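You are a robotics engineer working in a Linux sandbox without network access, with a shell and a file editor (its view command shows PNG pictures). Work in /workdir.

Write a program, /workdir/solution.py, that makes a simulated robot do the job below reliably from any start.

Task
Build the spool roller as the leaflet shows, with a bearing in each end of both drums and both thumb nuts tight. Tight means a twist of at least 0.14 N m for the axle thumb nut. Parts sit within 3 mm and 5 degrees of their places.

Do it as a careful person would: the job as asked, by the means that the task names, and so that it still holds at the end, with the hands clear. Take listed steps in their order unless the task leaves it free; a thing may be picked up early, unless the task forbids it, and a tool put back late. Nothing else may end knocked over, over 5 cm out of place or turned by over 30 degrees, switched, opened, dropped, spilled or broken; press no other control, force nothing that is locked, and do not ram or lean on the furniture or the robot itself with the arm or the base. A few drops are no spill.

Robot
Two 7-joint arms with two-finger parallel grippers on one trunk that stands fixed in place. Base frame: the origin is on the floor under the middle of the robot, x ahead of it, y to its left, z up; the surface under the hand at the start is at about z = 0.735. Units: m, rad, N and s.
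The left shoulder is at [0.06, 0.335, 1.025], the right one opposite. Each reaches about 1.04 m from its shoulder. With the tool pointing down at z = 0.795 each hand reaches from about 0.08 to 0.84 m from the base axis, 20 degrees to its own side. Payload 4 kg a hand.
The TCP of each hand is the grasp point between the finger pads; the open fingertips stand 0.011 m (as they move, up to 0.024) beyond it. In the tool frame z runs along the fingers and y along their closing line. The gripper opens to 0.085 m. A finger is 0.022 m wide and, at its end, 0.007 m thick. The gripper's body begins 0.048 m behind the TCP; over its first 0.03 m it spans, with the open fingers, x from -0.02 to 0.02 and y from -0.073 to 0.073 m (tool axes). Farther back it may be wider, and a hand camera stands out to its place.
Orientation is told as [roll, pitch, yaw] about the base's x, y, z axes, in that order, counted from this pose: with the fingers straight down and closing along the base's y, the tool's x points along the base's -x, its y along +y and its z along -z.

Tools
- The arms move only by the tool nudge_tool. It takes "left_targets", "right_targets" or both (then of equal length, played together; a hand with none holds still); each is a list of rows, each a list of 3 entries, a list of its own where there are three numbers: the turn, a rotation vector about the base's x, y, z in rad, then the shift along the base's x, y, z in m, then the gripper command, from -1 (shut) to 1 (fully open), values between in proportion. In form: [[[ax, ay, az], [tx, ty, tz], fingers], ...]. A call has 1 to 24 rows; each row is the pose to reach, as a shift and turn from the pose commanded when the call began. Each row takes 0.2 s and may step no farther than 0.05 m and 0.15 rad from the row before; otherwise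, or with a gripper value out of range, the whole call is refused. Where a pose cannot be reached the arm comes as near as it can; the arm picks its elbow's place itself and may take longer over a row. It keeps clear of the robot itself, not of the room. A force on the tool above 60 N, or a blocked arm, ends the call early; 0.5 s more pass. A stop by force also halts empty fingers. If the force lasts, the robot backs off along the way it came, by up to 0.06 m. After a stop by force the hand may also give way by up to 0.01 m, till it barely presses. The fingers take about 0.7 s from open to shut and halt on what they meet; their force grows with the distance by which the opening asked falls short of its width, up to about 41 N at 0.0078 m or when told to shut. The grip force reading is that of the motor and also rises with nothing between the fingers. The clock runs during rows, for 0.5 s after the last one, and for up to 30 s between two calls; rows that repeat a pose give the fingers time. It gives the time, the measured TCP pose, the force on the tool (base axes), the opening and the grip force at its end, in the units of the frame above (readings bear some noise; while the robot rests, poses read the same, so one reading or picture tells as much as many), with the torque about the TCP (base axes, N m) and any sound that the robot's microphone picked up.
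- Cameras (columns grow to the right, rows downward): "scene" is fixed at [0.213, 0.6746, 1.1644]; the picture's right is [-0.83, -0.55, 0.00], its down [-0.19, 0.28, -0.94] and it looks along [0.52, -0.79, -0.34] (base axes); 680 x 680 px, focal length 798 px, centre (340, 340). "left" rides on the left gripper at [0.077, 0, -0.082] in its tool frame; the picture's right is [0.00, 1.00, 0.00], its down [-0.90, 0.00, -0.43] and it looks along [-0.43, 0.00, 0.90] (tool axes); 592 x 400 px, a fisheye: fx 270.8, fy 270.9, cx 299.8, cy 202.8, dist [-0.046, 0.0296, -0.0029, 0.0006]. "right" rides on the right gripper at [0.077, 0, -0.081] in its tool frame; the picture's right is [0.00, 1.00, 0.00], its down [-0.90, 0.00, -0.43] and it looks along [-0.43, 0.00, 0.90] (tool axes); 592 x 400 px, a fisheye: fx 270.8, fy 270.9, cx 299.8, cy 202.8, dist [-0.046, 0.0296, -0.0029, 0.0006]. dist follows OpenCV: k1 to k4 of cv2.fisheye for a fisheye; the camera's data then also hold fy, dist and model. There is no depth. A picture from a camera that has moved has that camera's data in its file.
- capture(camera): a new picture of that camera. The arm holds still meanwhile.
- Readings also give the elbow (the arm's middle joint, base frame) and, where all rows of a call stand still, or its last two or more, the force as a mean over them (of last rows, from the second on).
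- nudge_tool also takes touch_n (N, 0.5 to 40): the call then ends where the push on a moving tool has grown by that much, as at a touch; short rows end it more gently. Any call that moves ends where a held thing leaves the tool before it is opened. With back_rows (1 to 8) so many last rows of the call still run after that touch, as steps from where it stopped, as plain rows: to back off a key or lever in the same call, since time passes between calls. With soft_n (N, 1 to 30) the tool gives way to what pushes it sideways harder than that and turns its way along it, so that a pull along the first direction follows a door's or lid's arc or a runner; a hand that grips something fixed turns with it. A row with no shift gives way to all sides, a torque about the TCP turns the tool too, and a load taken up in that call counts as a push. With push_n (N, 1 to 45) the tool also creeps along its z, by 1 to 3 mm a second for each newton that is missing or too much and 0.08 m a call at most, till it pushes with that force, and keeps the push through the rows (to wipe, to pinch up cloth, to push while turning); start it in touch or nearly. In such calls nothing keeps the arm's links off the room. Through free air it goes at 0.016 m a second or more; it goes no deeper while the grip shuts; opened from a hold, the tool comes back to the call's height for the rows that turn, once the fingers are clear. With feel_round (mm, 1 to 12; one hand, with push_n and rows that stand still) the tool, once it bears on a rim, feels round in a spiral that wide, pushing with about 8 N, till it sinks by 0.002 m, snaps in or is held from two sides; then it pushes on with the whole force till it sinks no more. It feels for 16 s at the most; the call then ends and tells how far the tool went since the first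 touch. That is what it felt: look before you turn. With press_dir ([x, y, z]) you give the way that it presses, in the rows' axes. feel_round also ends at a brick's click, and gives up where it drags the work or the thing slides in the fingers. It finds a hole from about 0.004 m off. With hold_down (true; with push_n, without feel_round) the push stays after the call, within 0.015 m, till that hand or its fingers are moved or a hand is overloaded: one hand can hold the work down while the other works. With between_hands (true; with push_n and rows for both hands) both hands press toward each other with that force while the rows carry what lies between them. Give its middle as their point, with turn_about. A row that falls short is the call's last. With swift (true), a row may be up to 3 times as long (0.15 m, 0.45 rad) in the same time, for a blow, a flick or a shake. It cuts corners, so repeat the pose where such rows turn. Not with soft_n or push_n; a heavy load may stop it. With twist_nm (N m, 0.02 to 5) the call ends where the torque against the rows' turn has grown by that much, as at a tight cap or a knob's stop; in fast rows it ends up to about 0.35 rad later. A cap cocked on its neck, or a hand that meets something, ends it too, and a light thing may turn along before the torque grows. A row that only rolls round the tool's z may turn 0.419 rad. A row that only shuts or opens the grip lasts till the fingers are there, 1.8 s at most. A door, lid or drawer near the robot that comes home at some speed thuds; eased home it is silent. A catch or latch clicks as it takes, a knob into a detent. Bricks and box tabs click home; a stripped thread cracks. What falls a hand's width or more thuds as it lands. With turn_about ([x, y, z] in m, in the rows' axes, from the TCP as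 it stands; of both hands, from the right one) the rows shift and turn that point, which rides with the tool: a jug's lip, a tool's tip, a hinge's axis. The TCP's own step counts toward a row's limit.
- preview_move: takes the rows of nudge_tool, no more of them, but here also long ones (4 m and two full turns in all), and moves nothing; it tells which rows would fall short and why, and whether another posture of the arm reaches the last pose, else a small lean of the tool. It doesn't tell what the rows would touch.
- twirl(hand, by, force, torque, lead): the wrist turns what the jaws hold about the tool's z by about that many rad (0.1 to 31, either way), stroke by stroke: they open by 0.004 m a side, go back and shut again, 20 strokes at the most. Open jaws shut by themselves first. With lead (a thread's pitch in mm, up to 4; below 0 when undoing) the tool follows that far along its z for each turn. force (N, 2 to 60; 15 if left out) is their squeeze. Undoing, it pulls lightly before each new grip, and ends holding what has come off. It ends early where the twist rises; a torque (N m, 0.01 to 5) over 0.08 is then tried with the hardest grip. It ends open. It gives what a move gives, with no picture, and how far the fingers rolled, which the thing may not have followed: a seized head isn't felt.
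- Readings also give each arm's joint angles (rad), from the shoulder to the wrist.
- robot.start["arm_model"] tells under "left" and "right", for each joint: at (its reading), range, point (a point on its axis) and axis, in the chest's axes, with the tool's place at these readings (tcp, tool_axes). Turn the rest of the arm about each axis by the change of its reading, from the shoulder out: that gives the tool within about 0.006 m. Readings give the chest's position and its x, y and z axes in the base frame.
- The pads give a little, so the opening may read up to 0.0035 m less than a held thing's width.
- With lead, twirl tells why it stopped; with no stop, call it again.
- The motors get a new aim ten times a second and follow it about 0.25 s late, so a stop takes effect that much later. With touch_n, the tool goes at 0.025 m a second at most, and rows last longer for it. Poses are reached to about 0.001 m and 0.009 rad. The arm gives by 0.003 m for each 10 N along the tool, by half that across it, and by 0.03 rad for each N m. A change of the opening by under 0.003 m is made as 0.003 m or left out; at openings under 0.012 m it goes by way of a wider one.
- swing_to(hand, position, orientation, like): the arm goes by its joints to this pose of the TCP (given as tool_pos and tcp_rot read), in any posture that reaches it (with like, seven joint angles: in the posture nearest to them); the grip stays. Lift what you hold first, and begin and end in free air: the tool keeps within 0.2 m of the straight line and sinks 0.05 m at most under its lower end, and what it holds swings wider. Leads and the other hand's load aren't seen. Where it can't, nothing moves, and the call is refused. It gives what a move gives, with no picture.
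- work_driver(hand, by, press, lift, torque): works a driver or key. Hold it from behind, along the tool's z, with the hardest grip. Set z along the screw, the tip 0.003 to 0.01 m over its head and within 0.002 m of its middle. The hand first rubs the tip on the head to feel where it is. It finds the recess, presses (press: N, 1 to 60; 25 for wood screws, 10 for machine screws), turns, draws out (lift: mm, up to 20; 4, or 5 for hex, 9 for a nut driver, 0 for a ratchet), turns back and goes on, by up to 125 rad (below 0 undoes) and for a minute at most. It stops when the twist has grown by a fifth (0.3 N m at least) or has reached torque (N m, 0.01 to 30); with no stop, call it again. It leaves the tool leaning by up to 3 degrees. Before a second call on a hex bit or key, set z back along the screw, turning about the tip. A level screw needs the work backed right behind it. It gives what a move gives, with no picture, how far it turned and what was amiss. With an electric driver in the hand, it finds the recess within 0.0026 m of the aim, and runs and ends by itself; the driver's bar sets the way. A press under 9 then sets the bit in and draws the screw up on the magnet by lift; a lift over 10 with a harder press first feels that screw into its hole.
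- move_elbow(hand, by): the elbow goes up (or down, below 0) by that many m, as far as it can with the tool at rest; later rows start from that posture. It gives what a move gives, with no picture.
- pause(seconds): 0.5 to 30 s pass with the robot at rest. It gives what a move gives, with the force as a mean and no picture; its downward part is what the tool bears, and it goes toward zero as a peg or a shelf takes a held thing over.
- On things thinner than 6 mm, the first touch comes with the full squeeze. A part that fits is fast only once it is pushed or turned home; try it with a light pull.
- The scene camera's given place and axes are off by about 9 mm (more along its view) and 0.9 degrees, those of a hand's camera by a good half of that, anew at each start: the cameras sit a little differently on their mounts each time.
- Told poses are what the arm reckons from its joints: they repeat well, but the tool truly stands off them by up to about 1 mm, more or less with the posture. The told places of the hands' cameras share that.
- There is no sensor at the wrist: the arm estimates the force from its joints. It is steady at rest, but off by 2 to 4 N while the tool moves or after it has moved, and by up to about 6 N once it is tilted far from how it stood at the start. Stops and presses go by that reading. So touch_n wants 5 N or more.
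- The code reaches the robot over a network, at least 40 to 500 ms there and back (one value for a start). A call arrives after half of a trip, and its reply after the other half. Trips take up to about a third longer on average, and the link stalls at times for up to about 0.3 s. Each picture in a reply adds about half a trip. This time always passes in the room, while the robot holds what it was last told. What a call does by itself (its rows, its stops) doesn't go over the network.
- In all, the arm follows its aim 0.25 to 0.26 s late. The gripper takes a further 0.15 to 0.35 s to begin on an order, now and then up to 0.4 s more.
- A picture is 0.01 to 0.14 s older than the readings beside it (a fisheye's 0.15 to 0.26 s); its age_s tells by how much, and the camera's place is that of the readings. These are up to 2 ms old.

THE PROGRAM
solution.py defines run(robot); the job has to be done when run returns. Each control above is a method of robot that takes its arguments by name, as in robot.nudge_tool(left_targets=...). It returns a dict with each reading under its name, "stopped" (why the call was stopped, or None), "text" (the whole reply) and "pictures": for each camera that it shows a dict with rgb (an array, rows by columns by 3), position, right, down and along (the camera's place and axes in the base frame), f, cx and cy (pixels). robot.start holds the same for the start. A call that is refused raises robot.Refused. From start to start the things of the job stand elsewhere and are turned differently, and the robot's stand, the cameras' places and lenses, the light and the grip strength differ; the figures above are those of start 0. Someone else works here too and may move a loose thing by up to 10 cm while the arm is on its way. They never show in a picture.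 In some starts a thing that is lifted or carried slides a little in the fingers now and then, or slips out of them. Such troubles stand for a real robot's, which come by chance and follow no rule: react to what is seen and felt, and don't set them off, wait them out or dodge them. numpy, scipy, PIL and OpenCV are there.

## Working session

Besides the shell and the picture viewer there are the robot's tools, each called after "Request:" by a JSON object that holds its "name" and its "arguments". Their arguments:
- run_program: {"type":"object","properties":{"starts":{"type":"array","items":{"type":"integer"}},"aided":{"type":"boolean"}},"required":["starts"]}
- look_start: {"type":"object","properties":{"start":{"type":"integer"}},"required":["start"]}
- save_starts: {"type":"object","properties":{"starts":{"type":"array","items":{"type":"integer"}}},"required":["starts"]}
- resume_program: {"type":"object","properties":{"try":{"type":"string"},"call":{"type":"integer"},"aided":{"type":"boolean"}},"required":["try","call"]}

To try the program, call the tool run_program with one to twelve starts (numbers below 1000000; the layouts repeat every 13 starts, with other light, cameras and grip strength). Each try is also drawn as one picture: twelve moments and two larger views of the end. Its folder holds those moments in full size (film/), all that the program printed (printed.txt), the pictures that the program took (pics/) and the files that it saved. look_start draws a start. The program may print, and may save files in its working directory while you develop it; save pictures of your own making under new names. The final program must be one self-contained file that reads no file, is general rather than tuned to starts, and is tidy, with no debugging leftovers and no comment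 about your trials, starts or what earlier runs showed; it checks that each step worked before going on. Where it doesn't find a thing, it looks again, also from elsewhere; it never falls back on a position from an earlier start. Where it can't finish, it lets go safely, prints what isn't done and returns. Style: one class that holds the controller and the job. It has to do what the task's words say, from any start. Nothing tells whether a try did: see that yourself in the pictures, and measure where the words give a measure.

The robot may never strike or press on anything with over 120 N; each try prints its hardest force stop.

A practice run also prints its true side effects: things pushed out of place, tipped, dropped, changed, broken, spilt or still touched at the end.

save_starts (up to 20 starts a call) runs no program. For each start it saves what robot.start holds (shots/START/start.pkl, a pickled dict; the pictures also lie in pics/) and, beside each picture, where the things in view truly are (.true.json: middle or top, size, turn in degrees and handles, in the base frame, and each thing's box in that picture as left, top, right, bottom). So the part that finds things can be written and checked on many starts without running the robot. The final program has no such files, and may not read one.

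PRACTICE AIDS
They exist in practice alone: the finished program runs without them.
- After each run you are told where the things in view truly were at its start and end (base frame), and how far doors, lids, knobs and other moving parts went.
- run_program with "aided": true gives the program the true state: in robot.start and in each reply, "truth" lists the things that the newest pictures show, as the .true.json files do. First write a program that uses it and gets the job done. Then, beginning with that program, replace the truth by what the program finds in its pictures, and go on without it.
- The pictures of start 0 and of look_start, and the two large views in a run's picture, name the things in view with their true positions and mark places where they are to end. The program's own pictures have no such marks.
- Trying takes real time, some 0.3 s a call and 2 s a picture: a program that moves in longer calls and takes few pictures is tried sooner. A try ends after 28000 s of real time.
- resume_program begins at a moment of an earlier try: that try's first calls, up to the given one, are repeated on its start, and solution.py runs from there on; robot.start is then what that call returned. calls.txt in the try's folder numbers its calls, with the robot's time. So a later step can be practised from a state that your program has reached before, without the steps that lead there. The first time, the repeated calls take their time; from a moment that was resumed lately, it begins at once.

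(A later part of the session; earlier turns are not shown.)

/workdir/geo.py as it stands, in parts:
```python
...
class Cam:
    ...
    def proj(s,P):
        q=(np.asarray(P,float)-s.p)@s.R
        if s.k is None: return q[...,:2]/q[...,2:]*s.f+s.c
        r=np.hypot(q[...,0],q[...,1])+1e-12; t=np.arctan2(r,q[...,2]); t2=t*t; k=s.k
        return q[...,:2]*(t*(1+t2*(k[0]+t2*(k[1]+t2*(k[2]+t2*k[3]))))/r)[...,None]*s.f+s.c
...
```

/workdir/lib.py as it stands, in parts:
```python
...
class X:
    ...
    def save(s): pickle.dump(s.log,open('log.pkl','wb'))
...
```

Request:
{"name": "run_program", "arguments": {"starts": [26,27,30,32,33,37], "aided": true}}

```text
start 26: the program ran to its end; ended at 71 s after 68 calls; force stops 0; side effects: none; picture: runs/012_start26/film.png
truly, at the start (base frame, m): drum bearing middle [0.635, 0.155, 0.756], turned -90.0 degrees; roller drum middle [0.652, 0.312, 0.783], turned 20.0 degrees; drum bearing middle [0.655, 0.215, 0.756], turned -90.0 degrees; drum bearing middle [0.635, -0.115, 0.756], turned -90.0 degrees; roller drum middle [0.782, -0.252, 0.783], turned 103.0 degrees; drum bearing middle [0.655, -0.175, 0.756], turned -90.0 degrees; loose cheek middle [0.786, 0.02, 0.758], turned -90.0 degrees; axle thumb nut middle [0.593, 0.132, 0.753], turned 152.0 degrees; axle thumb nut middle [0.546, -0.079, 0.747], turned -108.0 degrees; axle cheek middle [0.666, 0.02, 0.794], turned -90.0 degrees; spool roller kit board middle [0.705, 0.02, 0.746], turned -90.0 degrees
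truly, at the end (base frame, m): drum bearing middle [0.635, 0.155, 0.756], turned -90.0 degrees; roller drum middle [0.652, 0.312, 0.783], turned 20.0 degrees; drum bearing middle [0.655, 0.215, 0.756], turned -90.0 degrees; drum bearing middle [0.635, -0.115, 0.756], turned -90.0 degrees; roller drum middle [0.782, -0.252, 0.783], turned 103.0 degrees; drum bearing middle [0.655, -0.175, 0.756], turned -90.0 degrees; loose cheek middle [0.786, 0.02, 0.758], turned -90.0 degrees; axle thumb nut middle [0.593, 0.132, 0.753], turned 152.0 degrees; axle thumb nut middle [0.546, -0.079, 0.747], turned -108.0 degrees; axle cheek middle [0.666, 0.02, 0.794], turned -90.0 degrees; spool roller kit board middle [0.705, 0.02, 0.746], turned -90.0 degrees
[-0.9, -0.3, 1.0] T [-0.09, 0.02, -0.19] w 0.0505 f 0.1  
err [-0.6 -0.3  0.9] [-0.004 -0.001 -0.   ] left t 33.8 p [0.5924 0.1317 0.9099] F [1.3, -0.8, -0.2] T [0.06, 0.26, -0.02] w 0.0505 f 0.0  
err [0.3 0.3 0.3] [-0.    -0.002  0.003] left t 35.6 p [0.6299 0.3514 0.9482] F [-1.5, -1.7, -0.6] T [0.13, -0.19, 0.12] w 0.0505 f 0.0  
err [ 0.   0.2 -0.3] [ 0.    -0.002  0.002] right t 38.2 p [ 0.65   -0.0698  0.8847] F [-0.3, -0.5, 0.2] T [0.13, 0.0, 0.04] w 0.0853 f 0.0  
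err [-0.5  0.4  0.1] [-0.001 -0.004 -0.   ] right t 41.9 p [ 0.6495 -0.0696  0.8851] F [-0.3, 0.2, -1.2] T [-0.08, -0.01, -0.02] w 0.0853 f 0.0  
[0.201, 1.014, -0.616, 0.867, 0.525, 1.381, 1.253] [0.4088, -0.2657, 1.25]
err [0.  0.3 0.6] [ 0.001 -0.002  0.   ] right t 45.5 p [ 0.65   -0.0697  0.8856] F [1.0, -0.8, -0.4] T [-0.03, 0.14, -0.11] w 0.0853 f 0.1  
[0.271, 0.974, -0.393, 0.873, 0.332, 1.342, 0.122] [0.3959, -0.243, 1.2629]
err [-0.1 -0.3  0.2] [ 0.     0.    -0.002] right t 49.1 p [ 0.6499 -0.0703  0.8852] F [-0.7, 0.6, -1.9] T [-0.13, -0.14, 0.03] w 0.0853 f 0.0  
[0.365, 0.949, -0.127, 0.874, 0.106, 1.323, -0.988] [0.3811, -0.213, 1.2711]
err [ 0.1 -0.7 -0.3] [-0.004 -0.005  0.003] right t 52.5 p [ 0.6854 -0.0446  0.8949] F [3.1, -0.6, -1.6] T [0.13, 0.36, 0.1] w 0.0853 f 0.0  
[0.396, 0.691, -0.099, 1.607, 0.581, 0.234, -0.627] [0.309, -0.232, 1.3502]
err [-0.3 -0.1  0. ] [-0.003 -0.004  0.001] right t 55.3 p [ 0.655  -0.184   0.9052] F [3.0, 0.0, -1.2] T [0.01, 0.31, -0.01] w 0.0853 f 0.0  
[-0.014, 0.567, -0.297, 1.859, 0.6, 0.11, -0.412] [0.2838, -0.3388, 1.381]
err [-0.2 -0.4  0.5] [ 0.    -0.001 -0.001] right t 57.9 p [ 0.5351 -0.0833  0.8957] F [2.8, 0.4, -2.1] T [0.03, 0.16, 0.13] w 0.0505 f 0.1  
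err [-0.4 -0.4  0.1] [-0.001 -0.002 -0.002] right t 60.1 p [ 0.5349 -0.0833  0.8153] F [2.0, 0.3, -0.2] T [-0.12, 0.23, 0.09] w 0.0505 f 0.0  
err [0.3 0.  0. ] [-0.001  0.003 -0.002] right t 62.7 p [ 0.4803 -0.0906  0.7889] F [3.5, -0.7, 1.1] T [0.08, 0.42, 0.1] w 0.0505 f 0.1  
[1.377, 1.138, 0.672, 2.484, -0.293, -0.986, -0.834] [0.141, 0.045, 1.198]
err [0.2 0.  0.7] [ 0.003 -0.005  0.   ] right t 66.6 p [ 0.5462 -0.079   0.8197] F [-0.6, -0.5, -1.3] T [0.08, -0.19, 0.07] w 0.0505 f 0.1  
err [-0.4  0.3 -0.4] [ 0.    -0.002  0.   ] right t 69.0 p [ 0.5456 -0.0787  0.9086] F [0.6, 1.1, -1.9] T [-0.13, 0.13, -0.01] w 0.0499 f 0.0  
err [-0.7 -0.5  0.2] [0.001 0.001 0.003] right t 71.0 p [ 0.6289 -0.3116  0.9481] F [2.1, 1.3, -1.2] T [-0.05, 0.41, -0.12] w 0.0505 f 0.2

start 27: the program ran to its end; ended at 76 s after 68 calls; force stops 0; side effects: none; picture: runs/012_start27/film.png
truly, at the start (base frame, m): drum bearing middle [0.635, 0.155, 0.756], turned -90.0 degrees; roller drum middle [0.713, 0.207, 0.783], turned -113.0 degrees; drum bearing middle [0.655, 0.215, 0.756], turned -90.0 degrees; drum bearing middle [0.635, -0.115, 0.756], turned -90.0 degrees; roller drum middle [0.706, -0.254, 0.783], turned -140.0 degrees; drum bearing middle [0.655, -0.175, 0.756], turned -90.0 degrees; loose cheek middle [0.786, 0.02, 0.758], turned -90.0 degrees; axle thumb nut middle [0.546, 0.097, 0.746], turned 113.0 degrees; axle thumb nut middle [0.591, -0.098, 0.753], turned -4.0 degrees; axle cheek middle [0.666, 0.02, 0.794], turned -90.0 degrees
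truly, at the end (base frame, m): drum bearing middle [0.635, 0.155, 0.756], turned -90.0 degrees; roller drum middle [0.713, 0.207, 0.783], turned -113.0 degrees; drum bearing middle [0.655, 0.215, 0.756], turned -90.0 degrees; drum bearing middle [0.635, -0.115, 0.756], turned -90.0 degrees; roller drum middle [0.706, -0.254, 0.783], turned -140.0 degrees; drum bearing middle [0.655, -0.175, 0.756], turned -90.0 degrees; loose cheek middle [0.786, 0.02, 0.758], turned -90.0 degrees; axle thumb nut middle [0.546, 0.097, 0.746], turned 113.0 degrees; axle thumb nut middle [0.591, -0.098, 0.753], turned -4.0 degrees; axle cheek middle [0.666, 0.02, 0.794], turned -90.0 degrees; spool roller kit board middle [0.705, 0.02, 0.746], turned -90.0 degrees
0.0977 0.8192] F [-1.5, -1.8, 0.2] T [0.12, -0.17, 0.05] w 0.0505 f 0.0  
err [ 0.2 -0.2 -1. ] [ 0.002 -0.002 -0.002] left t 36.6 p [0.5462 0.0968 0.908 ] F [-1.7, -0.9, -0.3] T [0.15, -0.3, -0.02] w 0.0505 f 0.1  
err [0.6 0.2 0. ] [-0.001  0.004  0.001] left t 38.6 p [0.6302 0.3513 0.9479] F [-0.9, -2.7, -0.2] T [0.4, -0.22, 0.22] w 0.0505 f 0.0  
err [0.3 0.1 0.3] [-0.    -0.001 -0.002] right t 42.3 p [ 0.6503 -0.0699  0.8853] F [-1.3, -0.4, 0.1] T [-0.01, -0.12, 0.22] w 0.0851 f 0.0  
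err [0.  0.1 0.3] [-0.001  0.003 -0.   ] right t 46.0 p [ 0.65   -0.0699  0.8853] F [-0.2, 0.1, -0.5] T [-0.08, 0.18, 0.21] w 0.0851 f 0.0  
[0.269, 0.981, -0.405, 0.862, 0.34, 1.354, 1.34] [0.3971, -0.243, 1.261]
err [-0.3  0.3  0.1] [0.003 0.005 0.003] right t 49.7 p [ 0.6497 -0.0697  0.8851] F [-0.4, 0.6, -0.1] T [0.05, 0.1, 0.05] w 0.0851 f 0.1  
[0.353, 0.953, -0.157, 0.869, 0.127, 1.33, 0.229] [0.3829, -0.217, 1.2691]
err [0.4 0.7 0.3] [ 0.005 -0.001 -0.002] right t 53.3 p [ 0.6504 -0.0693  0.8853] F [-0.5, 1.1, 0.3] T [-0.01, 0.12, -0.02] w 0.0851 f 0.1  
[0.449, 0.939, 0.099, 0.885, -0.086, 1.318, -0.892] [0.3681, -0.1871, 1.273]
err [-0.1  0.7 -0.4] [-0.003  0.001  0.004] right t 56.8 p [ 0.6852 -0.0432  0.8948] F [1.0, 0.9, -0.9] T [-0.02, 0.13, 0.1] w 0.0851 f 0.1  
[0.466, 0.686, 0.014, 1.604, 0.265, 0.218, -0.347] [0.3009, -0.2151, 1.35]
err [ 0.3  0.6 -1.2] [-0.002  0.003  0.001] right t 60.1 p [ 0.6556 -0.1833  0.904 ] F [0.6, 0.6, -1.1] T [0.15, 0.16, -0.08] w 0.0851 f 0.1  
[0.024, 0.562, -0.241, 1.854, 0.305, 0.106, -0.129] [0.2829, -0.33, 1.382]
err [ 0.3  0.3 -0.5] [-0.001 -0.001  0.   ] right t 62.5 p [ 0.5806 -0.1016  0.8947] F [0.6, -1.3, -1.0] T [0.32, 0.18, 0.12] w 0.0505 f 0.0  
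err [0.6 1.1 0. ] [-0.001 -0.001  0.   ] right t 64.7 p [ 0.5809 -0.1008  0.8152] F [-0.3, -1.1, -0.8] T [0.13, 0.0, 0.1] w 0.0505 f 0.0  
err [ 0.2  0.9 -0.9] [-0.001  0.003  0.002] right t 67.4 p [ 0.5252 -0.1087  0.794 ] F [1.8, -0.8, -1.0] T [0.12, 0.14, 0.1] w 0.0505 f 0.0  
[1.037, 1.016, 0.445, 2.428, -0.302, -1.073, -0.515] [0.248, -0.0239, 1.2439]
err [-0.3 -0.4 -0.9] [-0.     0.002  0.003] right t 72.0 p [ 0.5907 -0.0984  0.8181] F [-0.8, -1.1, -0.3] T [0.21, 0.16, 0.16] w 0.0502 f 0.1  
err [-0.1  0.2 -0.9] [0.    0.    0.003] right t 74.5 p [ 0.5909 -0.0978  0.9081] F [0.0, -0.3, -0.9] T [0.08, 0.14, 0.12] w 0.0505 f 0.1  
err [ 0.1  0.2 -0.1] [0.001 0.003 0.004] right t 76.3 p [ 0.6297 -0.3109  0.9478] F [1.1, 0.9, -1.1] T [0.06, 0.33, 0.15] w 0.0505 f 0.1

start 30: the program ran to its end; ended at 63 s after 48 calls; force stops 0; side effects: none; picture: runs/012_start30/film.png
truly, at the start (base frame, m): drum bearing middle [0.765, -0.205, 0.756], turned 90.0 degrees; roller drum middle [0.59, -0.293, 0.783], turned -139.0 degrees; drum bearing middle [0.745, -0.265, 0.756], turned 90.0 degrees; drum bearing middle [0.765, 0.065, 0.756], turned 90.0 degrees; roller drum middle [0.62, 0.125, 0.783], turned -31.0 degrees; drum bearing middle [0.745, 0.125, 0.756], turned 90.0 degrees; loose cheek middle [0.614, -0.07, 0.758], turned 90.0 degrees; axle thumb nut middle [0.842, -0.205, 0.753], turned -102.0 degrees; axle thumb nut middle [0.69, 0.052, 0.753], turned 90.0 degrees; leaflet middle [0.44, -0.07, 0.868], turned 90.0 degrees; spool roller kit board middle [0.695, -0.07, 0.746], turned 90.0 degrees; axle cheek middle [0.734, -0.07, 0.794], turned 90.0 degrees
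truly, at the end (base frame, m): drum bearing middle [0.765, -0.205, 0.756], turned 90.0 degrees; roller drum middle [0.59, -0.293, 0.783], turned -139.0 degrees; drum bearing middle [0.745, -0.265, 0.756], turned 90.0 degrees; drum bearing middle [0.765, 0.065, 0.756], turned 90.0 degrees; roller drum middle [0.62, 0.125, 0.783], turned -31.0 degrees; drum bearing middle [0.745, 0.125, 0.756], turned 90.0 degrees; loose cheek middle [0.614, -0.07, 0.758], turned 90.0 degrees; axle thumb nut middle [0.842, -0.205, 0.753], turned -102.0 degrees; axle thumb nut middle [0.69, 0.052, 0.753], turned 90.0 degrees; axle cheek middle [0.734, -0.07, 0.794], turned 90.0 degrees; spool roller kit board middle [0.695, -0.07, 0.746], turned 90.0 degrees; leaflet middle [0.44, -0.07, 0.868], turned 90.0 degrees
 -1.321, 0.705, 1.18, 1.656, -0.148] [0.4541, 0.2748, 1.162]
err [0.3 0.1 0. ] [-0.002 -0.001 -0.   ] left t 18.0 p [0.6603 0.0401 0.885 ] F [0.4, -1.3, 0.6] T [0.08, 0.09, 0.01] w 0.0851 f 0.0  
[0.169, 1.232, -1.246, 0.703, 1.11, 1.63, -1.349] [0.4512, 0.273, 1.1702]
err [0.1 0.3 0.4] [ 0.004 -0.004 -0.001] left t 21.7 p [ 0.6934 -0.0058  0.8956] F [1.6, 1.2, 1.7] T [-0.07, 0.29, -0.26] w 0.0851 f 0.1  
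[-0.026, 1.107, -1.216, 1.459, 1.672, 0.984, -1.194] [0.4329, 0.3503, 1.218]
err [-0.6 -0.  -0.2] [ 0.002 -0.003  0.001] left t 24.8 p [0.7227 0.1339 0.905 ] F [0.7, 1.5, 1.8] T [-0.14, 0.04, -0.17] w 0.0851 f 0.1  
[-0.351, 1.087, -1.278, 1.56, 1.611, 0.881, -0.981] [0.4041, 0.466, 1.2262]
err [-0.1 -0.2  0.3] [ 0.002 -0.003  0.001] left t 27.4 p [0.6792 0.0557 0.8955] F [1.4, 1.7, 1.6] T [-0.11, 0.21, -0.23] w 0.0505 f 0.0  
err [-0.2 -0.6  0. ] [-0.003  0.001 -0.001] left t 30.7 p [0.6974 0.2605 0.9479] F [0.4, -0.7, 0.3] T [-0.02, 0.1, 0.01] w 0.0505 f 0.1  
err [-0.6 -0.6  0.1] [-0.002  0.    -0.002] right t 36.8 p [ 0.6594 -0.1506  0.8851] F [-2.1, -0.1, 0.3] T [0.12, -0.3, 0.09] w 0.0851 f 0.0  
err [0.1 0.1 0.5] [0.001 0.003 0.002] right t 40.9 p [ 0.6601 -0.1499  0.8855] F [-1.8, 0.4, -0.2] T [0.09, -0.24, -0.02] w 0.0851 f 0.0  
[0.314, 0.89, 0.063, 0.986, -0.052, 1.269, 1.663] [0.3728, -0.2338, 1.2889]
err [ 0.  -0.6 -0.6] [ 0.002  0.001 -0.006] right t 44.8 p [ 0.66   -0.1506  0.8844] F [-1.2, 0.9, -0.3] T [-0.08, -0.22, -0.06] w 0.0851 f 0.1  
[0.429, 0.899, 0.337, 0.998, -0.274, 1.283, 0.564] [0.3629, -0.1979, 1.285]
err [0.  0.5 0.1] [-0.003 -0.003  0.   ] right t 48.7 p [ 0.66   -0.1495  0.8851] F [-2.8, -0.3, -0.3] T [0.11, -0.3, 0.02] w 0.0851 f 0.0  
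[0.536, 0.932, 0.606, 1.005, -0.489, 1.328, -0.541] [0.3558, -0.162, 1.272]
err [ 0.2 -0.3  0.7] [-0.004 -0.002 -0.001] right t 52.5 p [ 0.6935 -0.1342  0.8959] F [-0.3, 0.4, 0.8] T [-0.04, 0.25, -0.23] w 0.0851 f 0.0  
[0.325, 0.641, 0.068, 1.702, -0.463, 0.173, 0.496] [0.3009, -0.2551, 1.362]
err [ 0.1 -0.2 -0.2] [-0.001  0.001 -0.001] right t 55.4 p [ 0.7234 -0.2741  0.905 ] F [0.4, 0.1, -0.7] T [0.08, 0.32, -0.17] w 0.0851 f 0.1  
[-0.124, 0.656, -0.169, 1.646, -0.447, 0.264, 0.768] [0.313, -0.367, 1.359]
err [ 0.8 -0.7 -0.5] [-0.001  0.004 -0.001] right t 58.3 p [ 0.8321 -0.2096  0.8947] F [-0.1, -0.2, 0.6] T [0.07, 0.23, -0.1] w 0.0505 f 0.1  
err [ 0.2  0.3 -0.6] [-0.001  0.002 -0.002] right t 62.3 p [ 0.6978 -0.4008  0.9473] F [-0.6, 1.3, 0.6] T [-0.14, 0.04, -0.1] w 0.0505 f 0.0

start 32: the program ran to its end; ended at 82 s after 68 calls; force stops 0; side effects: none; picture: runs/012_start32/film.png
truly, at the start (base frame, m): drum bearing middle [0.635, 0.155, 0.756], turned -90.0 degrees; roller drum middle [0.801, 0.174, 0.783], turned 90.0 degrees; drum bearing middle [0.655, 0.215, 0.756], turned -90.0 degrees; drum bearing middle [0.635, -0.115, 0.756], turned -90.0 degrees; roller drum middle [0.65, -0.239, 0.783], turned 69.0 degrees; drum bearing middle [0.655, -0.175, 0.756], turned -90.0 degrees; loose cheek middle [0.786, 0.02, 0.758], turned -90.0 degrees; axle thumb nut middle [0.578, 0.142, 0.753], turned -110.0 degrees; axle thumb nut middle [0.524, -0.05, 0.742], turned -164.0 degrees; axle cheek middle [0.666, 0.02, 0.794], turned -90.0 degrees; spool roller kit board middle [0.705, 0.02, 0.746], turned -90.0 degrees
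truly, at the end (base frame, m): drum bearing middle [0.635, 0.155, 0.756], turned -90.0 degrees; roller drum middle [0.801, 0.174, 0.783], turned 90.0 degrees; drum bearing middle [0.655, 0.215, 0.756], turned -90.0 degrees; drum bearing middle [0.635, -0.115, 0.756], turned -90.0 degrees; roller drum middle [0.65, -0.239, 0.783], turned 69.0 degrees; drum bearing middle [0.655, -0.175, 0.756], turned -90.0 degrees; loose cheek middle [0.786, 0.02, 0.758], turned -90.0 degrees; axle thumb nut middle [0.578, 0.142, 0.753], turned -110.0 degrees; axle thumb nut middle [0.524, -0.05, 0.742], turned -164.0 degrees; axle cheek middle [0.666, 0.02, 0.794], turned -90.0 degrees; spool roller kit board middle [0.705, 0.02, 0.746], turned -90.0 degrees
578  0.1424 0.8192] F [-1.5, -0.9, 2.2] T [0.18, -0.24, 0.02] w 0.0504 f 0.0  
err [-0.1  0.   0.7] [ 0.001 -0.004 -0.   ] left t 38.8 p [0.5779 0.142  0.9097] F [1.2, 0.4, 0.2] T [-0.11, 0.38, 0.02] w 0.0504 f 0.1  
err [ 0.5 -0.6 -0.1] [ 0.  0. -0.] left t 41.5 p [0.6301 0.3505 0.9478] F [-0.3, 0.0, 1.4] T [0.04, -0.04, -0.07] w 0.0504 f 0.1  
err [-0.4 -0.7 -0.9] [-0.    -0.002 -0.002] right t 44.1 p [ 0.6496 -0.0707  0.8841] F [-1.1, -1.5, 2.8] T [0.37, -0.27, 0.17] w 0.0851 f 0.1  
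err [-0.1  0.1  0.1] [-0.001  0.004  0.002] right t 48.1 p [ 0.6499 -0.0699  0.8851] F [1.6, -2.2, 2.1] T [0.41, 0.14, 0.07] w 0.0851 f 0.1  
[0.257, 0.986, -0.442, 0.862, 0.374, 1.358, 1.325] [0.399, -0.2472, 1.2591]
err [-0.2 -0.1  0.5] [ 0.003 -0.     0.   ] right t 52.1 p [ 0.6498 -0.0701  0.8855] F [1.9, -3.6, 2.1] T [0.44, 0.21, 0.04] w 0.0851 f 0.1  
[0.33, 0.955, -0.222, 0.876, 0.183, 1.326, 0.195] [0.3861, -0.224, 1.269]
err [0.1 0.4 0.7] [ 0.001  0.002 -0.002] right t 56.1 p [ 0.6501 -0.0696  0.8857] F [1.1, -2.3, 0.4] T [0.37, 0.22, -0.03] w 0.0851 f 0.1  
[0.428, 0.944, 0.04, 0.873, -0.035, 1.328, -0.92] [0.372, -0.1938, 1.2711]
err [0.2 0.1 0.6] [0.002 0.    0.003] right t 60.0 p [ 0.6855 -0.0438  0.8958] F [0.8, 0.6, 2.2] T [-0.14, 0.03, -0.07] w 0.0851 f 0.0  
[0.443, 0.686, -0.017, 1.606, 0.337, 0.218, -0.408] [0.3031, -0.221, 1.35]
err [ 0.  -0.6 -0.4] [0.002 0.    0.001] right t 63.1 p [ 0.6553 -0.1845  0.9048] F [1.5, 1.6, 1.9] T [-0.26, 0.26, -0.04] w 0.0851 f 0.0  
[0.005, 0.562, -0.264, 1.857, 0.374, 0.105, -0.192] [0.283, -0.3339, 1.3821]
err [ 0.3 -0.9  0.1] [0.003 0.001 0.001] right t 66.3 p [ 0.5136 -0.0548  0.8953] F [1.6, -3.3, 1.9] T [0.48, 0.09, 0.36] w 0.0504 f 0.1  
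err [-0.2 -0.5 -0.6] [ 0.002  0.    -0.   ] right t 68.8 p [ 0.5131 -0.0544  0.8146] F [1.5, -0.2, 1.3] T [0.04, 0.03, 0.15] w 0.0504 f 0.0  
err [-0.8  0.1 -0.1] [ 0.001  0.002 -0.   ] right t 71.7 p [ 0.4572 -0.0615  0.7838] F [3.2, 0.8, 1.1] T [0.14, 0.07, 0.12] w 0.0504 f 0.1  
[1.482, 1.127, 0.628, 2.449, -0.431, -0.892, -0.789] [0.1011, 0.0489, 1.2021]
err [-0.4  0.4 -0.7] [ 0.002  0.    -0.002] right t 76.4 p [ 0.5236 -0.0496  0.8183] F [-1.8, -2.5, 2.1] T [0.3, -0.41, 0.04] w 0.0499 f 0.1  
err [-0.8 -0.1 -0.4] [ 0.002 -0.002 -0.002] right t 79.1 p [ 0.5232 -0.0501  0.9086] F [1.7, -1.5, 0.5] T [0.28, 0.18, -0.09] w 0.0504 f 0.1  
err [ 0.1  1.4 -0.8] [-0.001  0.003  0.002] right t 82.2 p [ 0.6297 -0.3097  0.9471] F [-0.2, -1.9, 1.7] T [0.28, -0.05, 0.06] w 0.0504 f 0.0

start 33: the program ran to its end; ended at 60 s after 58 calls; force stops 0; side effects: none; picture: runs/012_start33/film.png
truly, at the start (base frame, m): drum bearing middle [0.635, 0.155, 0.756], turned -90.0 degrees; roller drum middle [0.785, 0.256, 0.783], turned 130.0 degrees; drum bearing middle [0.655, 0.215, 0.756], turned -90.0 degrees; drum bearing middle [0.635, -0.115, 0.756], turned -90.0 degrees; roller drum middle [0.652, -0.247, 0.783], turned -118.0 degrees; drum bearing middle [0.655, -0.175, 0.756], turned -90.0 degrees; loose cheek middle [0.786, 0.02, 0.758], turned -90.0 degrees; axle thumb nut middle [0.687, 0.134, 0.753], turned -78.0 degrees; axle thumb nut middle [0.541, -0.069, 0.747], turned 100.0 degrees; axle cheek middle [0.666, 0.02, 0.794], turned -90.0 degrees; spool roller kit board middle [0.705, 0.02, 0.746], turned -90.0 degrees
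truly, at the end (base frame, m): drum bearing middle [0.635, 0.155, 0.756], turned -90.0 degrees; roller drum middle [0.785, 0.256, 0.783], turned 130.0 degrees; drum bearing middle [0.655, 0.215, 0.756], turned -90.0 degrees; drum bearing middle [0.635, -0.115, 0.756], turned -90.0 degrees; roller drum middle [0.652, -0.247, 0.783], turned -118.0 degrees; drum bearing middle [0.655, -0.175, 0.756], turned -90.0 degrees; loose cheek middle [0.786, 0.02, 0.758], turned -90.0 degrees; axle thumb nut middle [0.687, 0.134, 0.753], turned -78.0 degrees; axle thumb nut middle [0.541, -0.069, 0.747], turned 100.0 degrees; axle cheek middle [0.666, 0.02, 0.794], turned -90.0 degrees; spool roller kit board middle [0.705, 0.02, 0.746], turned -90.0 degrees
, 1.874, 0.147, 0.099, 0.113] [0.279, 0.362, 1.3831]
err [0.2 0.5 0.3] [ 0.001 -0.001  0.001] left t 22.1 p [0.6765 0.1384 0.8955] F [2.4, 1.5, -1.7] T [-0.24, 0.09, -0.27] w 0.0503 f 0.1  
err [-0.6 -0.1  0.4] [-0.007 -0.001 -0.002] left t 25.1 p [0.629  0.351  0.9483] F [1.0, -0.7, 0.2] T [-0.09, 0.1, -0.15] w 0.0503 f 0.0  
err [ 0.5 -0.2  0.4] [ 0.002 -0.002  0.   ] right t 27.1 p [ 0.6505 -0.0702  0.8854] F [-1.8, 1.0, -0.9] T [-0.23, -0.34, -0.08] w 0.0853 f 0.2  
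err [-0.3  0.4 -0.1] [-0.001  0.002  0.002] right t 30.7 p [ 0.6497 -0.0696  0.8849] F [-1.0, 0.6, -0.7] T [-0.16, -0.2, -0.18] w 0.0853 f 0.0  
[0.283, 0.974, -0.36, 0.867, 0.302, 1.344, 1.361] [0.3948, -0.2389, 1.263]
err [-0.3  0.8 -0.5] [-0.     0.004 -0.004] right t 34.2 p [ 0.6497 -0.0692  0.8845] F [0.1, -0.5, 0.8] T [0.04, 0.01, -0.1] w 0.0853 f 0.1  
[0.374, 0.949, -0.108, 0.871, 0.091, 1.328, 0.239] [0.38, -0.21, 1.2701]
err [-0.1  0.6  0.4] [ 0.003 -0.001 -0.004] right t 37.8 p [ 0.6499 -0.0694  0.8854] F [-1.2, 0.1, 0.2] T [-0.03, -0.2, -0.13] w 0.0853 f 0.1  
[0.466, 0.941, 0.143, 0.885, -0.122, 1.323, -0.876] [0.367, -0.1822, 1.2717]
err [ 0.3 -0.7 -0.1] [-0.003 -0.001 -0.001] right t 41.1 p [ 0.6856 -0.0446  0.8951] F [1.3, -0.9, 0.6] T [0.16, 0.22, -0.07] w 0.0853 f 0.1  
[0.48, 0.686, 0.037, 1.609, 0.213, 0.211, -0.305] [0.2991, -0.212, 1.3501]
err [ 0.3 -0.2 -0.2] [ 0.    -0.    -0.001] right t 43.8 p [ 0.6556 -0.1841  0.905 ] F [1.7, 2.8, -0.9] T [-0.27, 0.14, -0.23] w 0.0853 f 0.0  
[0.031, 0.56, -0.232, 1.855, 0.258, 0.103, -0.089] [0.2819, -0.3289, 1.3821]
err [-0.2 -0.2 -0.4] [ 0.002  0.    -0.002] right t 46.5 p [ 0.5301 -0.0731  0.8948] F [2.3, 0.7, -0.5] T [-0.04, 0.25, -0.04] w 0.05 f 0.1  
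err [ 0.4  0.5 -0.7] [ 0.    -0.    -0.001] right t 48.7 p [ 0.5307 -0.0724  0.8145] F [2.2, 0.9, -2.0] T [0.04, 0.22, -0.05] w 0.05 f 0.1  
err [ 0.1 -0.3 -0.4] [ 0.002  0.004 -0.005] right t 51.4 p [ 0.4751 -0.0809  0.7885] F [0.6, 0.4, -0.6] T [0.13, 0.16, -0.26] w 0.05 f 0.2  
[1.285, 1.065, 0.494, 2.468, -0.44, -1.018, -0.637] [0.17, 0.0232, 1.2257]
err [-0.2  0.6  0.2] [ 0.005 -0.003  0.   ] right t 55.1 p [ 0.5408 -0.0684  0.8192] F [-1.0, 0.9, 0.6] T [-0.14, -0.27, -0.01] w 0.05 f 0.0  
err [-0.2 -0.1  0. ] [-0.002  0.002  0.   ] right t 57.6 p [ 0.5408 -0.0691  0.909 ] F [0.1, 1.2, -0.4] T [-0.18, 0.06, -0.12] w 0.0503 f 0.1  
err [ 0.1 -0.2  0.4] [-0.002 -0.002  0.001] right t 59.9 p [ 0.6297 -0.3113  0.9483] F [-1.1, 1.3, 0.2] T [-0.16, -0.1, -0.13] w 0.0503 f 0.1

start 37: the program ran to its end; ended at 46 s after 42 calls; force stops 0; side effects: none; picture: runs/012_start37/film.png
truly, at the start (base frame, m): drum bearing middle [0.585, 0.105, 0.756], turned -90.0 degrees; roller drum middle [0.712, 0.248, 0.783], turned -8.0 degrees; drum bearing middle [0.605, 0.165, 0.756], turned -90.0 degrees; drum bearing middle [0.585, -0.165, 0.756], turned -90.0 degrees; roller drum middle [0.753, -0.202, 0.783], turned -67.0 degrees; drum bearing middle [0.605, -0.225, 0.756], turned -90.0 degrees; loose cheek middle [0.736, -0.03, 0.758], turned -90.0 degrees; axle thumb nut middle [0.537, 0.017, 0.753], turned -125.0 degrees; axle thumb nut middle [0.673, -0.066, 0.753], turned -27.0 degrees; axle cheek middle [0.616, -0.03, 0.794], turned -90.0 degrees; spool roller kit board middle [0.655, -0.03, 0.746], turned -90.0 degrees
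truly, at the end (base frame, m): drum bearing middle [0.585, 0.105, 0.756], turned -90.0 degrees; roller drum middle [0.712, 0.248, 0.783], turned -8.0 degrees; drum bearing middle [0.605, 0.165, 0.756], turned -90.0 degrees; drum bearing middle [0.585, -0.165, 0.756], turned -90.0 degrees; roller drum middle [0.753, -0.202, 0.783], turned -67.0 degrees; drum bearing middle [0.605, -0.225, 0.756], turned -90.0 degrees; loose cheek middle [0.736, -0.03, 0.758], turned -90.0 degrees; axle thumb nut middle [0.537, 0.017, 0.753], turned -125.0 degrees; axle thumb nut middle [0.673, -0.066, 0.753], turned -27.0 degrees; axle cheek middle [0.616, -0.03, 0.794], turned -90.0 degrees; spool roller kit board middle [0.655, -0.03, 0.746], turned -90.0 degrees
 -0.1, 0.8] T [0.1, -0.13, 0.27] w 0.0853 f 0.1  
[0.211, 0.922, -0.581, 1.063, 0.475, 1.281, 1.185] [0.3872, 0.2671, 1.2822]
err [ 0.  -0.6  0.1] [ 0.  0. -0.] left t 10.8 p [0.606  0.0594 0.8851] F [-0.9, -0.6, 1.6] T [0.1, -0.13, 0.2] w 0.0853 f 0.0  
[0.311, 0.873, -0.326, 1.073, 0.264, 1.232, 0.084] [0.367, 0.237, 1.2969]
err [ 0.  -0.3  0.1] [-0.002 -0.001 -0.   ] left t 14.5 p [0.606  0.0597 0.8851] F [-0.9, 0.7, 1.1] T [-0.15, -0.17, 0.18] w 0.0853 f 0.2  
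[0.442, 0.845, -0.033, 1.084, 0.026, 1.213, -0.997] [0.347, 0.2, 1.304]
err [0.1 0.2 0.4] [-0.    -0.001 -0.002] left t 18.0 p [0.6354 0.0341 0.8956] F [-1.7, 0.9, 2.0] T [-0.03, -0.05, 0.18] w 0.0853 f 0.1  
[0.562, 0.616, 0.059, 1.756, 0.496, 0.15, -0.646] [0.2692, 0.2049, 1.368]
err [-0.5 -0.2  0.7] [-0.001 -0.003  0.   ] left t 20.6 p [0.6048 0.1737 0.9059] F [-1.3, -0.1, 0.9] T [0.06, -0.3, 0.07] w 0.0853 f 0.0  
[0.124, 0.475, -0.161, 2.012, 0.567, 0.019, -0.459] [0.2511, 0.3121, 1.3999]
err [-0.5  0.1  0.6] [-0.004 -0.001 -0.002] left t 23.5 p [0.5791 0.3012 0.9485] F [-1.3, 0.0, 0.5] T [-0.05, -0.38, -0.01] w 0.0853 f 0.0  
err [-0.3  0.   0. ] [-0.    -0.002 -0.002] right t 26.2 p [ 0.6057 -0.12    0.885 ] F [-1.3, -1.6, 0.1] T [0.36, -0.33, 0.05] w 0.0853 f 0.0  
err [ 0.2  0.5 -0.5] [-0.001  0.003 -0.   ] right t 29.9 p [ 0.6062 -0.1195  0.8845] F [-1.0, -0.2, -2.8] T [0.02, -0.18, -0.05] w 0.0853 f 0.1  
[0.106, 0.859, -0.55, 1.183, 0.436, 1.215, 1.274] [0.3751, -0.3031, 1.3018]
err [0.2 0.4 0.1] [ 0.002  0.001 -0.004] right t 33.6 p [ 0.6062 -0.1196  0.8851] F [-2.0, -0.4, 0.1] T [0.02, -0.09, 0.1] w 0.0853 f 0.1  
[0.239, 0.806, -0.253, 1.194, 0.195, 1.166, 0.202] [0.3549, -0.2639, 1.3173]
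err [-0.4  0.1 -0.1] [0.002 0.002 0.   ] right t 37.2 p [ 0.6056 -0.1199  0.8849] F [-2.8, -0.4, 1.4] T [0.18, -0.36, 0.06] w 0.0853 f 0.1  
[0.387, 0.785, 0.049, 1.204, -0.042, 1.154, -0.857] [0.3379, -0.2229, 1.3219]
err [-0.3  0.4  0.1] [-0.001  0.002  0.004] right t 40.7 p [ 0.635  -0.0935  0.8953] F [-3.1, 0.5, -0.2] T [0.01, -0.34, -0.05] w 0.0853 f 0.0  
[0.4, 0.572, -0.002, 1.847, 0.354, 0.084, -0.394] [0.2721, -0.2459, 1.3779]
err [ 0.  -0.2  0.4] [-0.001 -0.003  0.   ] right t 43.3 p [ 0.6053 -0.2341  0.9056] F [-1.4, 1.1, -0.2] T [-0.05, -0.16, -0.09] w 0.0853 f 0.1  
[-0.185, 0.482, -0.363, 2.039, 0.457, 0.021, -0.19] [0.2489, -0.3711, 1.399]
err [-0.2 -0.5  0.2] [ 0.004 -0.004  0.005] right t 46.0 p [ 0.5794 -0.3616  0.9481] F [-3.9, -1.1, -1.9] T [0.0, -0.48, -0.06] w 0.0853 f 0.1
```

```bash
cd /workdir; head -3 runs/012_start26/printed.txt | cut -c1-1200; grep -h "^\[" runs/012_start30/printed.txt; ls -la --time-style=full-iso runs/012_start*/log.pkl; python - <<'E'
import pickle,numpy as np,cv2
from geo import *
from PIL import Image,ImageDraw
rows=[]
for s,c in((26,[0.546,-0.079,0.747]),(26,[0.593,0.132,0.753]),(27,[0.546,0.097,0.746]),(32,[0.524,-0.05,0.742]),(33,[0.541,-0.069,0.747]),(32,[0.578,0.142,0.753])):
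    L=pickle.load(open(f'runs/012_start{s}/log.pkl','rb'))
    row=[]
    for l in L:
        cam=Cam(l['pic']); d=np.linalg.norm(cam.p-c); uv=cam.proj(c)
        if l['cam']!='scene' and d<0.27 and abs(uv[0]-300)<40 and 100<uv[1]<330:
            im=cv2.getRectSubPix(cam.rgb,(90,90),tuple(map(float,uv))); row.append(cv2.resize(im,(360,360),interpolation=cv2.INTER_CUBIC))
    row=(row+[np.zeros((360,360,3),np.uint8)]*4)[:4]; rows.append(np.hstack(row))
Image.fromarray((255*(np.vstack(rows)/255.)**0.7).astype(np.uint8)).save('v/a.png')
E
```

```text
{'stopped': None, 'text': 'left hand would fall short: row 2 (row 2: joint 4 at its end (1 is at the shoulder); short by 0.381 m and 0.0 rad; no clear posture reaches the last pose from here)', 'left hand would fall short': 'row 2 (row 2: joint 4 at its end (1 is at the shoulder); short by 0.381 m and 0.0 rad; no clear posture reaches the last pose from here)', 'truth': [{'name': 'drum bearing', 'centre': [0.635, 0.155, 0.756], 'size': [0.022, 0.022, 0.007], 'yaw': -90.0, 'tilt': 0, 'foot_top_z': [0.753, 0.76]}, {'name': 'roller drum', 'centre': [0.652, 0.312, 0.783], 'size': [0.036, 0.036, 0.074], 'yaw': 20.0, 'tilt': 0, 'foot_top_z': [0.746, 0.82]}, {'name': 'drum bearing', 'centre': [0.655, 0.215, 0.756], 'size': [0.022, 0.022, 0.007], 'yaw': -90.0, 'tilt': 0, 'foot_top_z': [0.753, 0.76]}, {'name': 'drum bearing', 'centre': [0.635, -0.115, 0.756], 'size': [0.022, 0.022, 0.007], 'yaw': -90.0, 'tilt': 0, 'foot_top_z': [0.753, 0.76]}, {'name': 'roller drum', 'centre': [0.782, -0.252, 0.783], 'size': [0.036, 0.036, 0.074], 'yaw': 103.0, 'tilt': 0, 'foot_top_z': [0.746, 0.82]}, {'name': 'drum bearing', 'centre': [0.655, -0.175, 0.756], 'size': [0.022, 0.022, 0.007], 'yaw': -90.0, 'ti
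{'stopped': None, 'text': 'left hand would fall short: row 2 (row 2: joint 6, 7 at its end (1 is at the shoulder); short by 0.001 m and 0.279 rad; another posture of the arm reaches the last pose)', 'left hand would fall short': 'row 2 (row 2: joint 6, 7 at its end (1 is at the shoulder); short by 0.001 m and 0.279 rad; another posture of the arm reaches the last pose)', 'truth': [{'name': 'drum bearing', 'centre': [0.635, 0.155, 0.756], 'size': [0.022, 0.022, 0.007], 'yaw': -90.0, 'tilt': 0, 'foot_top_z': [0.753, 0.76]}, {'name': 'roller drum', 'centre': [0.652, 0.312, 0.783], 'size': [0.036, 0.036, 0.074], 'yaw': 20.0, 'tilt': 0, 'foot_top_z': [0.746, 0.82]}, {'name': 'drum bearing', 'centre': [0.655, 0.215, 0.756], 'size': [0.022, 0.022, 0.007], 'yaw': -90.0, 'tilt': 0, 'foot_top_z': [0.753, 0.76]}, {'name': 'drum bearing', 'centre': [0.635, -0.115, 0.756], 'size': [0.022, 0.022, 0.007], 'yaw': -90.0, 'tilt': 0, 'foot_top_z': [0.753, 0.76]}, {'name': 'roller drum', 'centre': [0.782, -0.252, 0.783], 'size': [0.036, 0.036, 0.074], 'yaw': 103.0, 'tilt': 0, 'foot_top_z': [0.746, 0.82]}, {'name': 'drum bearing', 'centre': [0.655, -0.175, 0.756], 'size': [0.022, 0.022, 0.007], 'yaw': 
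{'stopped': None, 'text': 'every row is in reach', 'every row is in reach': '', 'truth': [{'name': 'drum bearing', 'centre': [0.635, 0.155, 0.756], 'size': [0.022, 0.022, 0.007], 'yaw': -90.0, 'tilt': 0, 'foot_top_z': [0.753, 0.76]}, {'name': 'roller drum', 'centre': [0.652, 0.312, 0.783], 'size': [0.036, 0.036, 0.074], 'yaw': 20.0, 'tilt': 0, 'foot_top_z': [0.746, 0.82]}, {'name': 'drum bearing', 'centre': [0.655, 0.215, 0.756], 'size': [0.022, 0.022, 0.007], 'yaw': -90.0, 'tilt': 0, 'foot_top_z': [0.753, 0.76]}, {'name': 'drum bearing', 'centre': [0.635, -0.115, 0.756], 'size': [0.022, 0.022, 0.007], 'yaw': -90.0, 'tilt': 0, 'foot_top_z': [0.753, 0.76]}, {'name': 'roller drum', 'centre': [0.782, -0.252, 0.783], 'size': [0.036, 0.036, 0.074], 'yaw': 103.0, 'tilt': 0, 'foot_top_z': [0.746, 0.82]}, {'name': 'drum bearing', 'centre': [0.655, -0.175, 0.756], 'size': [0.022, 0.022, 0.007], 'yaw': -90.0, 'tilt': 0, 'foot_top_z': [0.753, 0.76]}, {'name': 'loose cheek', 'centre': [0.786, 0.02, 0.758], 'size': [0.146, 0.038, 0.007], 'yaw': -90.0, 'tilt': 0, 'foot_top_z': [0.755, 0.762]}, {'name': 'axle thumb nut', 'centre': [0.593, 0.132, 0.753], 'size': [0.025, 0.025, 0.014], 'yaw': 152.0
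[0.162, 1.288, -1.433, 0.695, 1.283, 1.702, 1.065] [0.4591, 0.276, 1.1481]
[0.164, 1.255, -1.321, 0.705, 1.18, 1.656, -0.148] [0.4541, 0.2748, 1.162]
[0.169, 1.232, -1.246, 0.703, 1.11, 1.63, -1.349] [0.4512, 0.273, 1.1702]
[-0.026, 1.107, -1.216, 1.459, 1.672, 0.984, -1.194] [0.4329, 0.3503, 1.218]
[-0.351, 1.087, -1.278, 1.56, 1.611, 0.881, -0.981] [0.4041, 0.466, 1.2262]
[0.314, 0.89, 0.063, 0.986, -0.052, 1.269, 1.663] [0.3728, -0.2338, 1.2889]
[0.429, 0.899, 0.337, 0.998, -0.274, 1.283, 0.564] [0.3629, -0.1979, 1.285]
[0.536, 0.932, 0.606, 1.005, -0.489, 1.328, -0.541] [0.3558, -0.162, 1.272]
[0.325, 0.641, 0.068, 1.702, -0.463, 0.173, 0.496] [0.3009, -0.2551, 1.362]
[-0.124, 0.656, -0.169, 1.646, -0.447, 0.264, 0.768] [0.313, -0.367, 1.359]
-rw-r--r-- 1 agent agent 15699215 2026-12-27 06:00:10.089576568 +0000 runs/012_start26/log.pkl
-rw-r--r-- 1 agent agent 15699636 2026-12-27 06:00:12.757576448 +0000 runs/012_start27/log.pkl
-rw-r--r-- 1 agent agent 11407899 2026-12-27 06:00:03.105576882 +0000 runs/012_start30/log.pkl
-rw-r--r-- 1 agent agent 15698802 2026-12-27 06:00:11.593576500 +0000 runs/012_start32/log.pkl
-rw-r--r-- 1 agent agent 13553633 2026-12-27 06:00:27.253575797 +0000 runs/012_start33/log.pkl
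-rw-r--r-- 1 agent agent  9976764 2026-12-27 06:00:16.853576264 +0000 runs/012_start37/log.pkl
```

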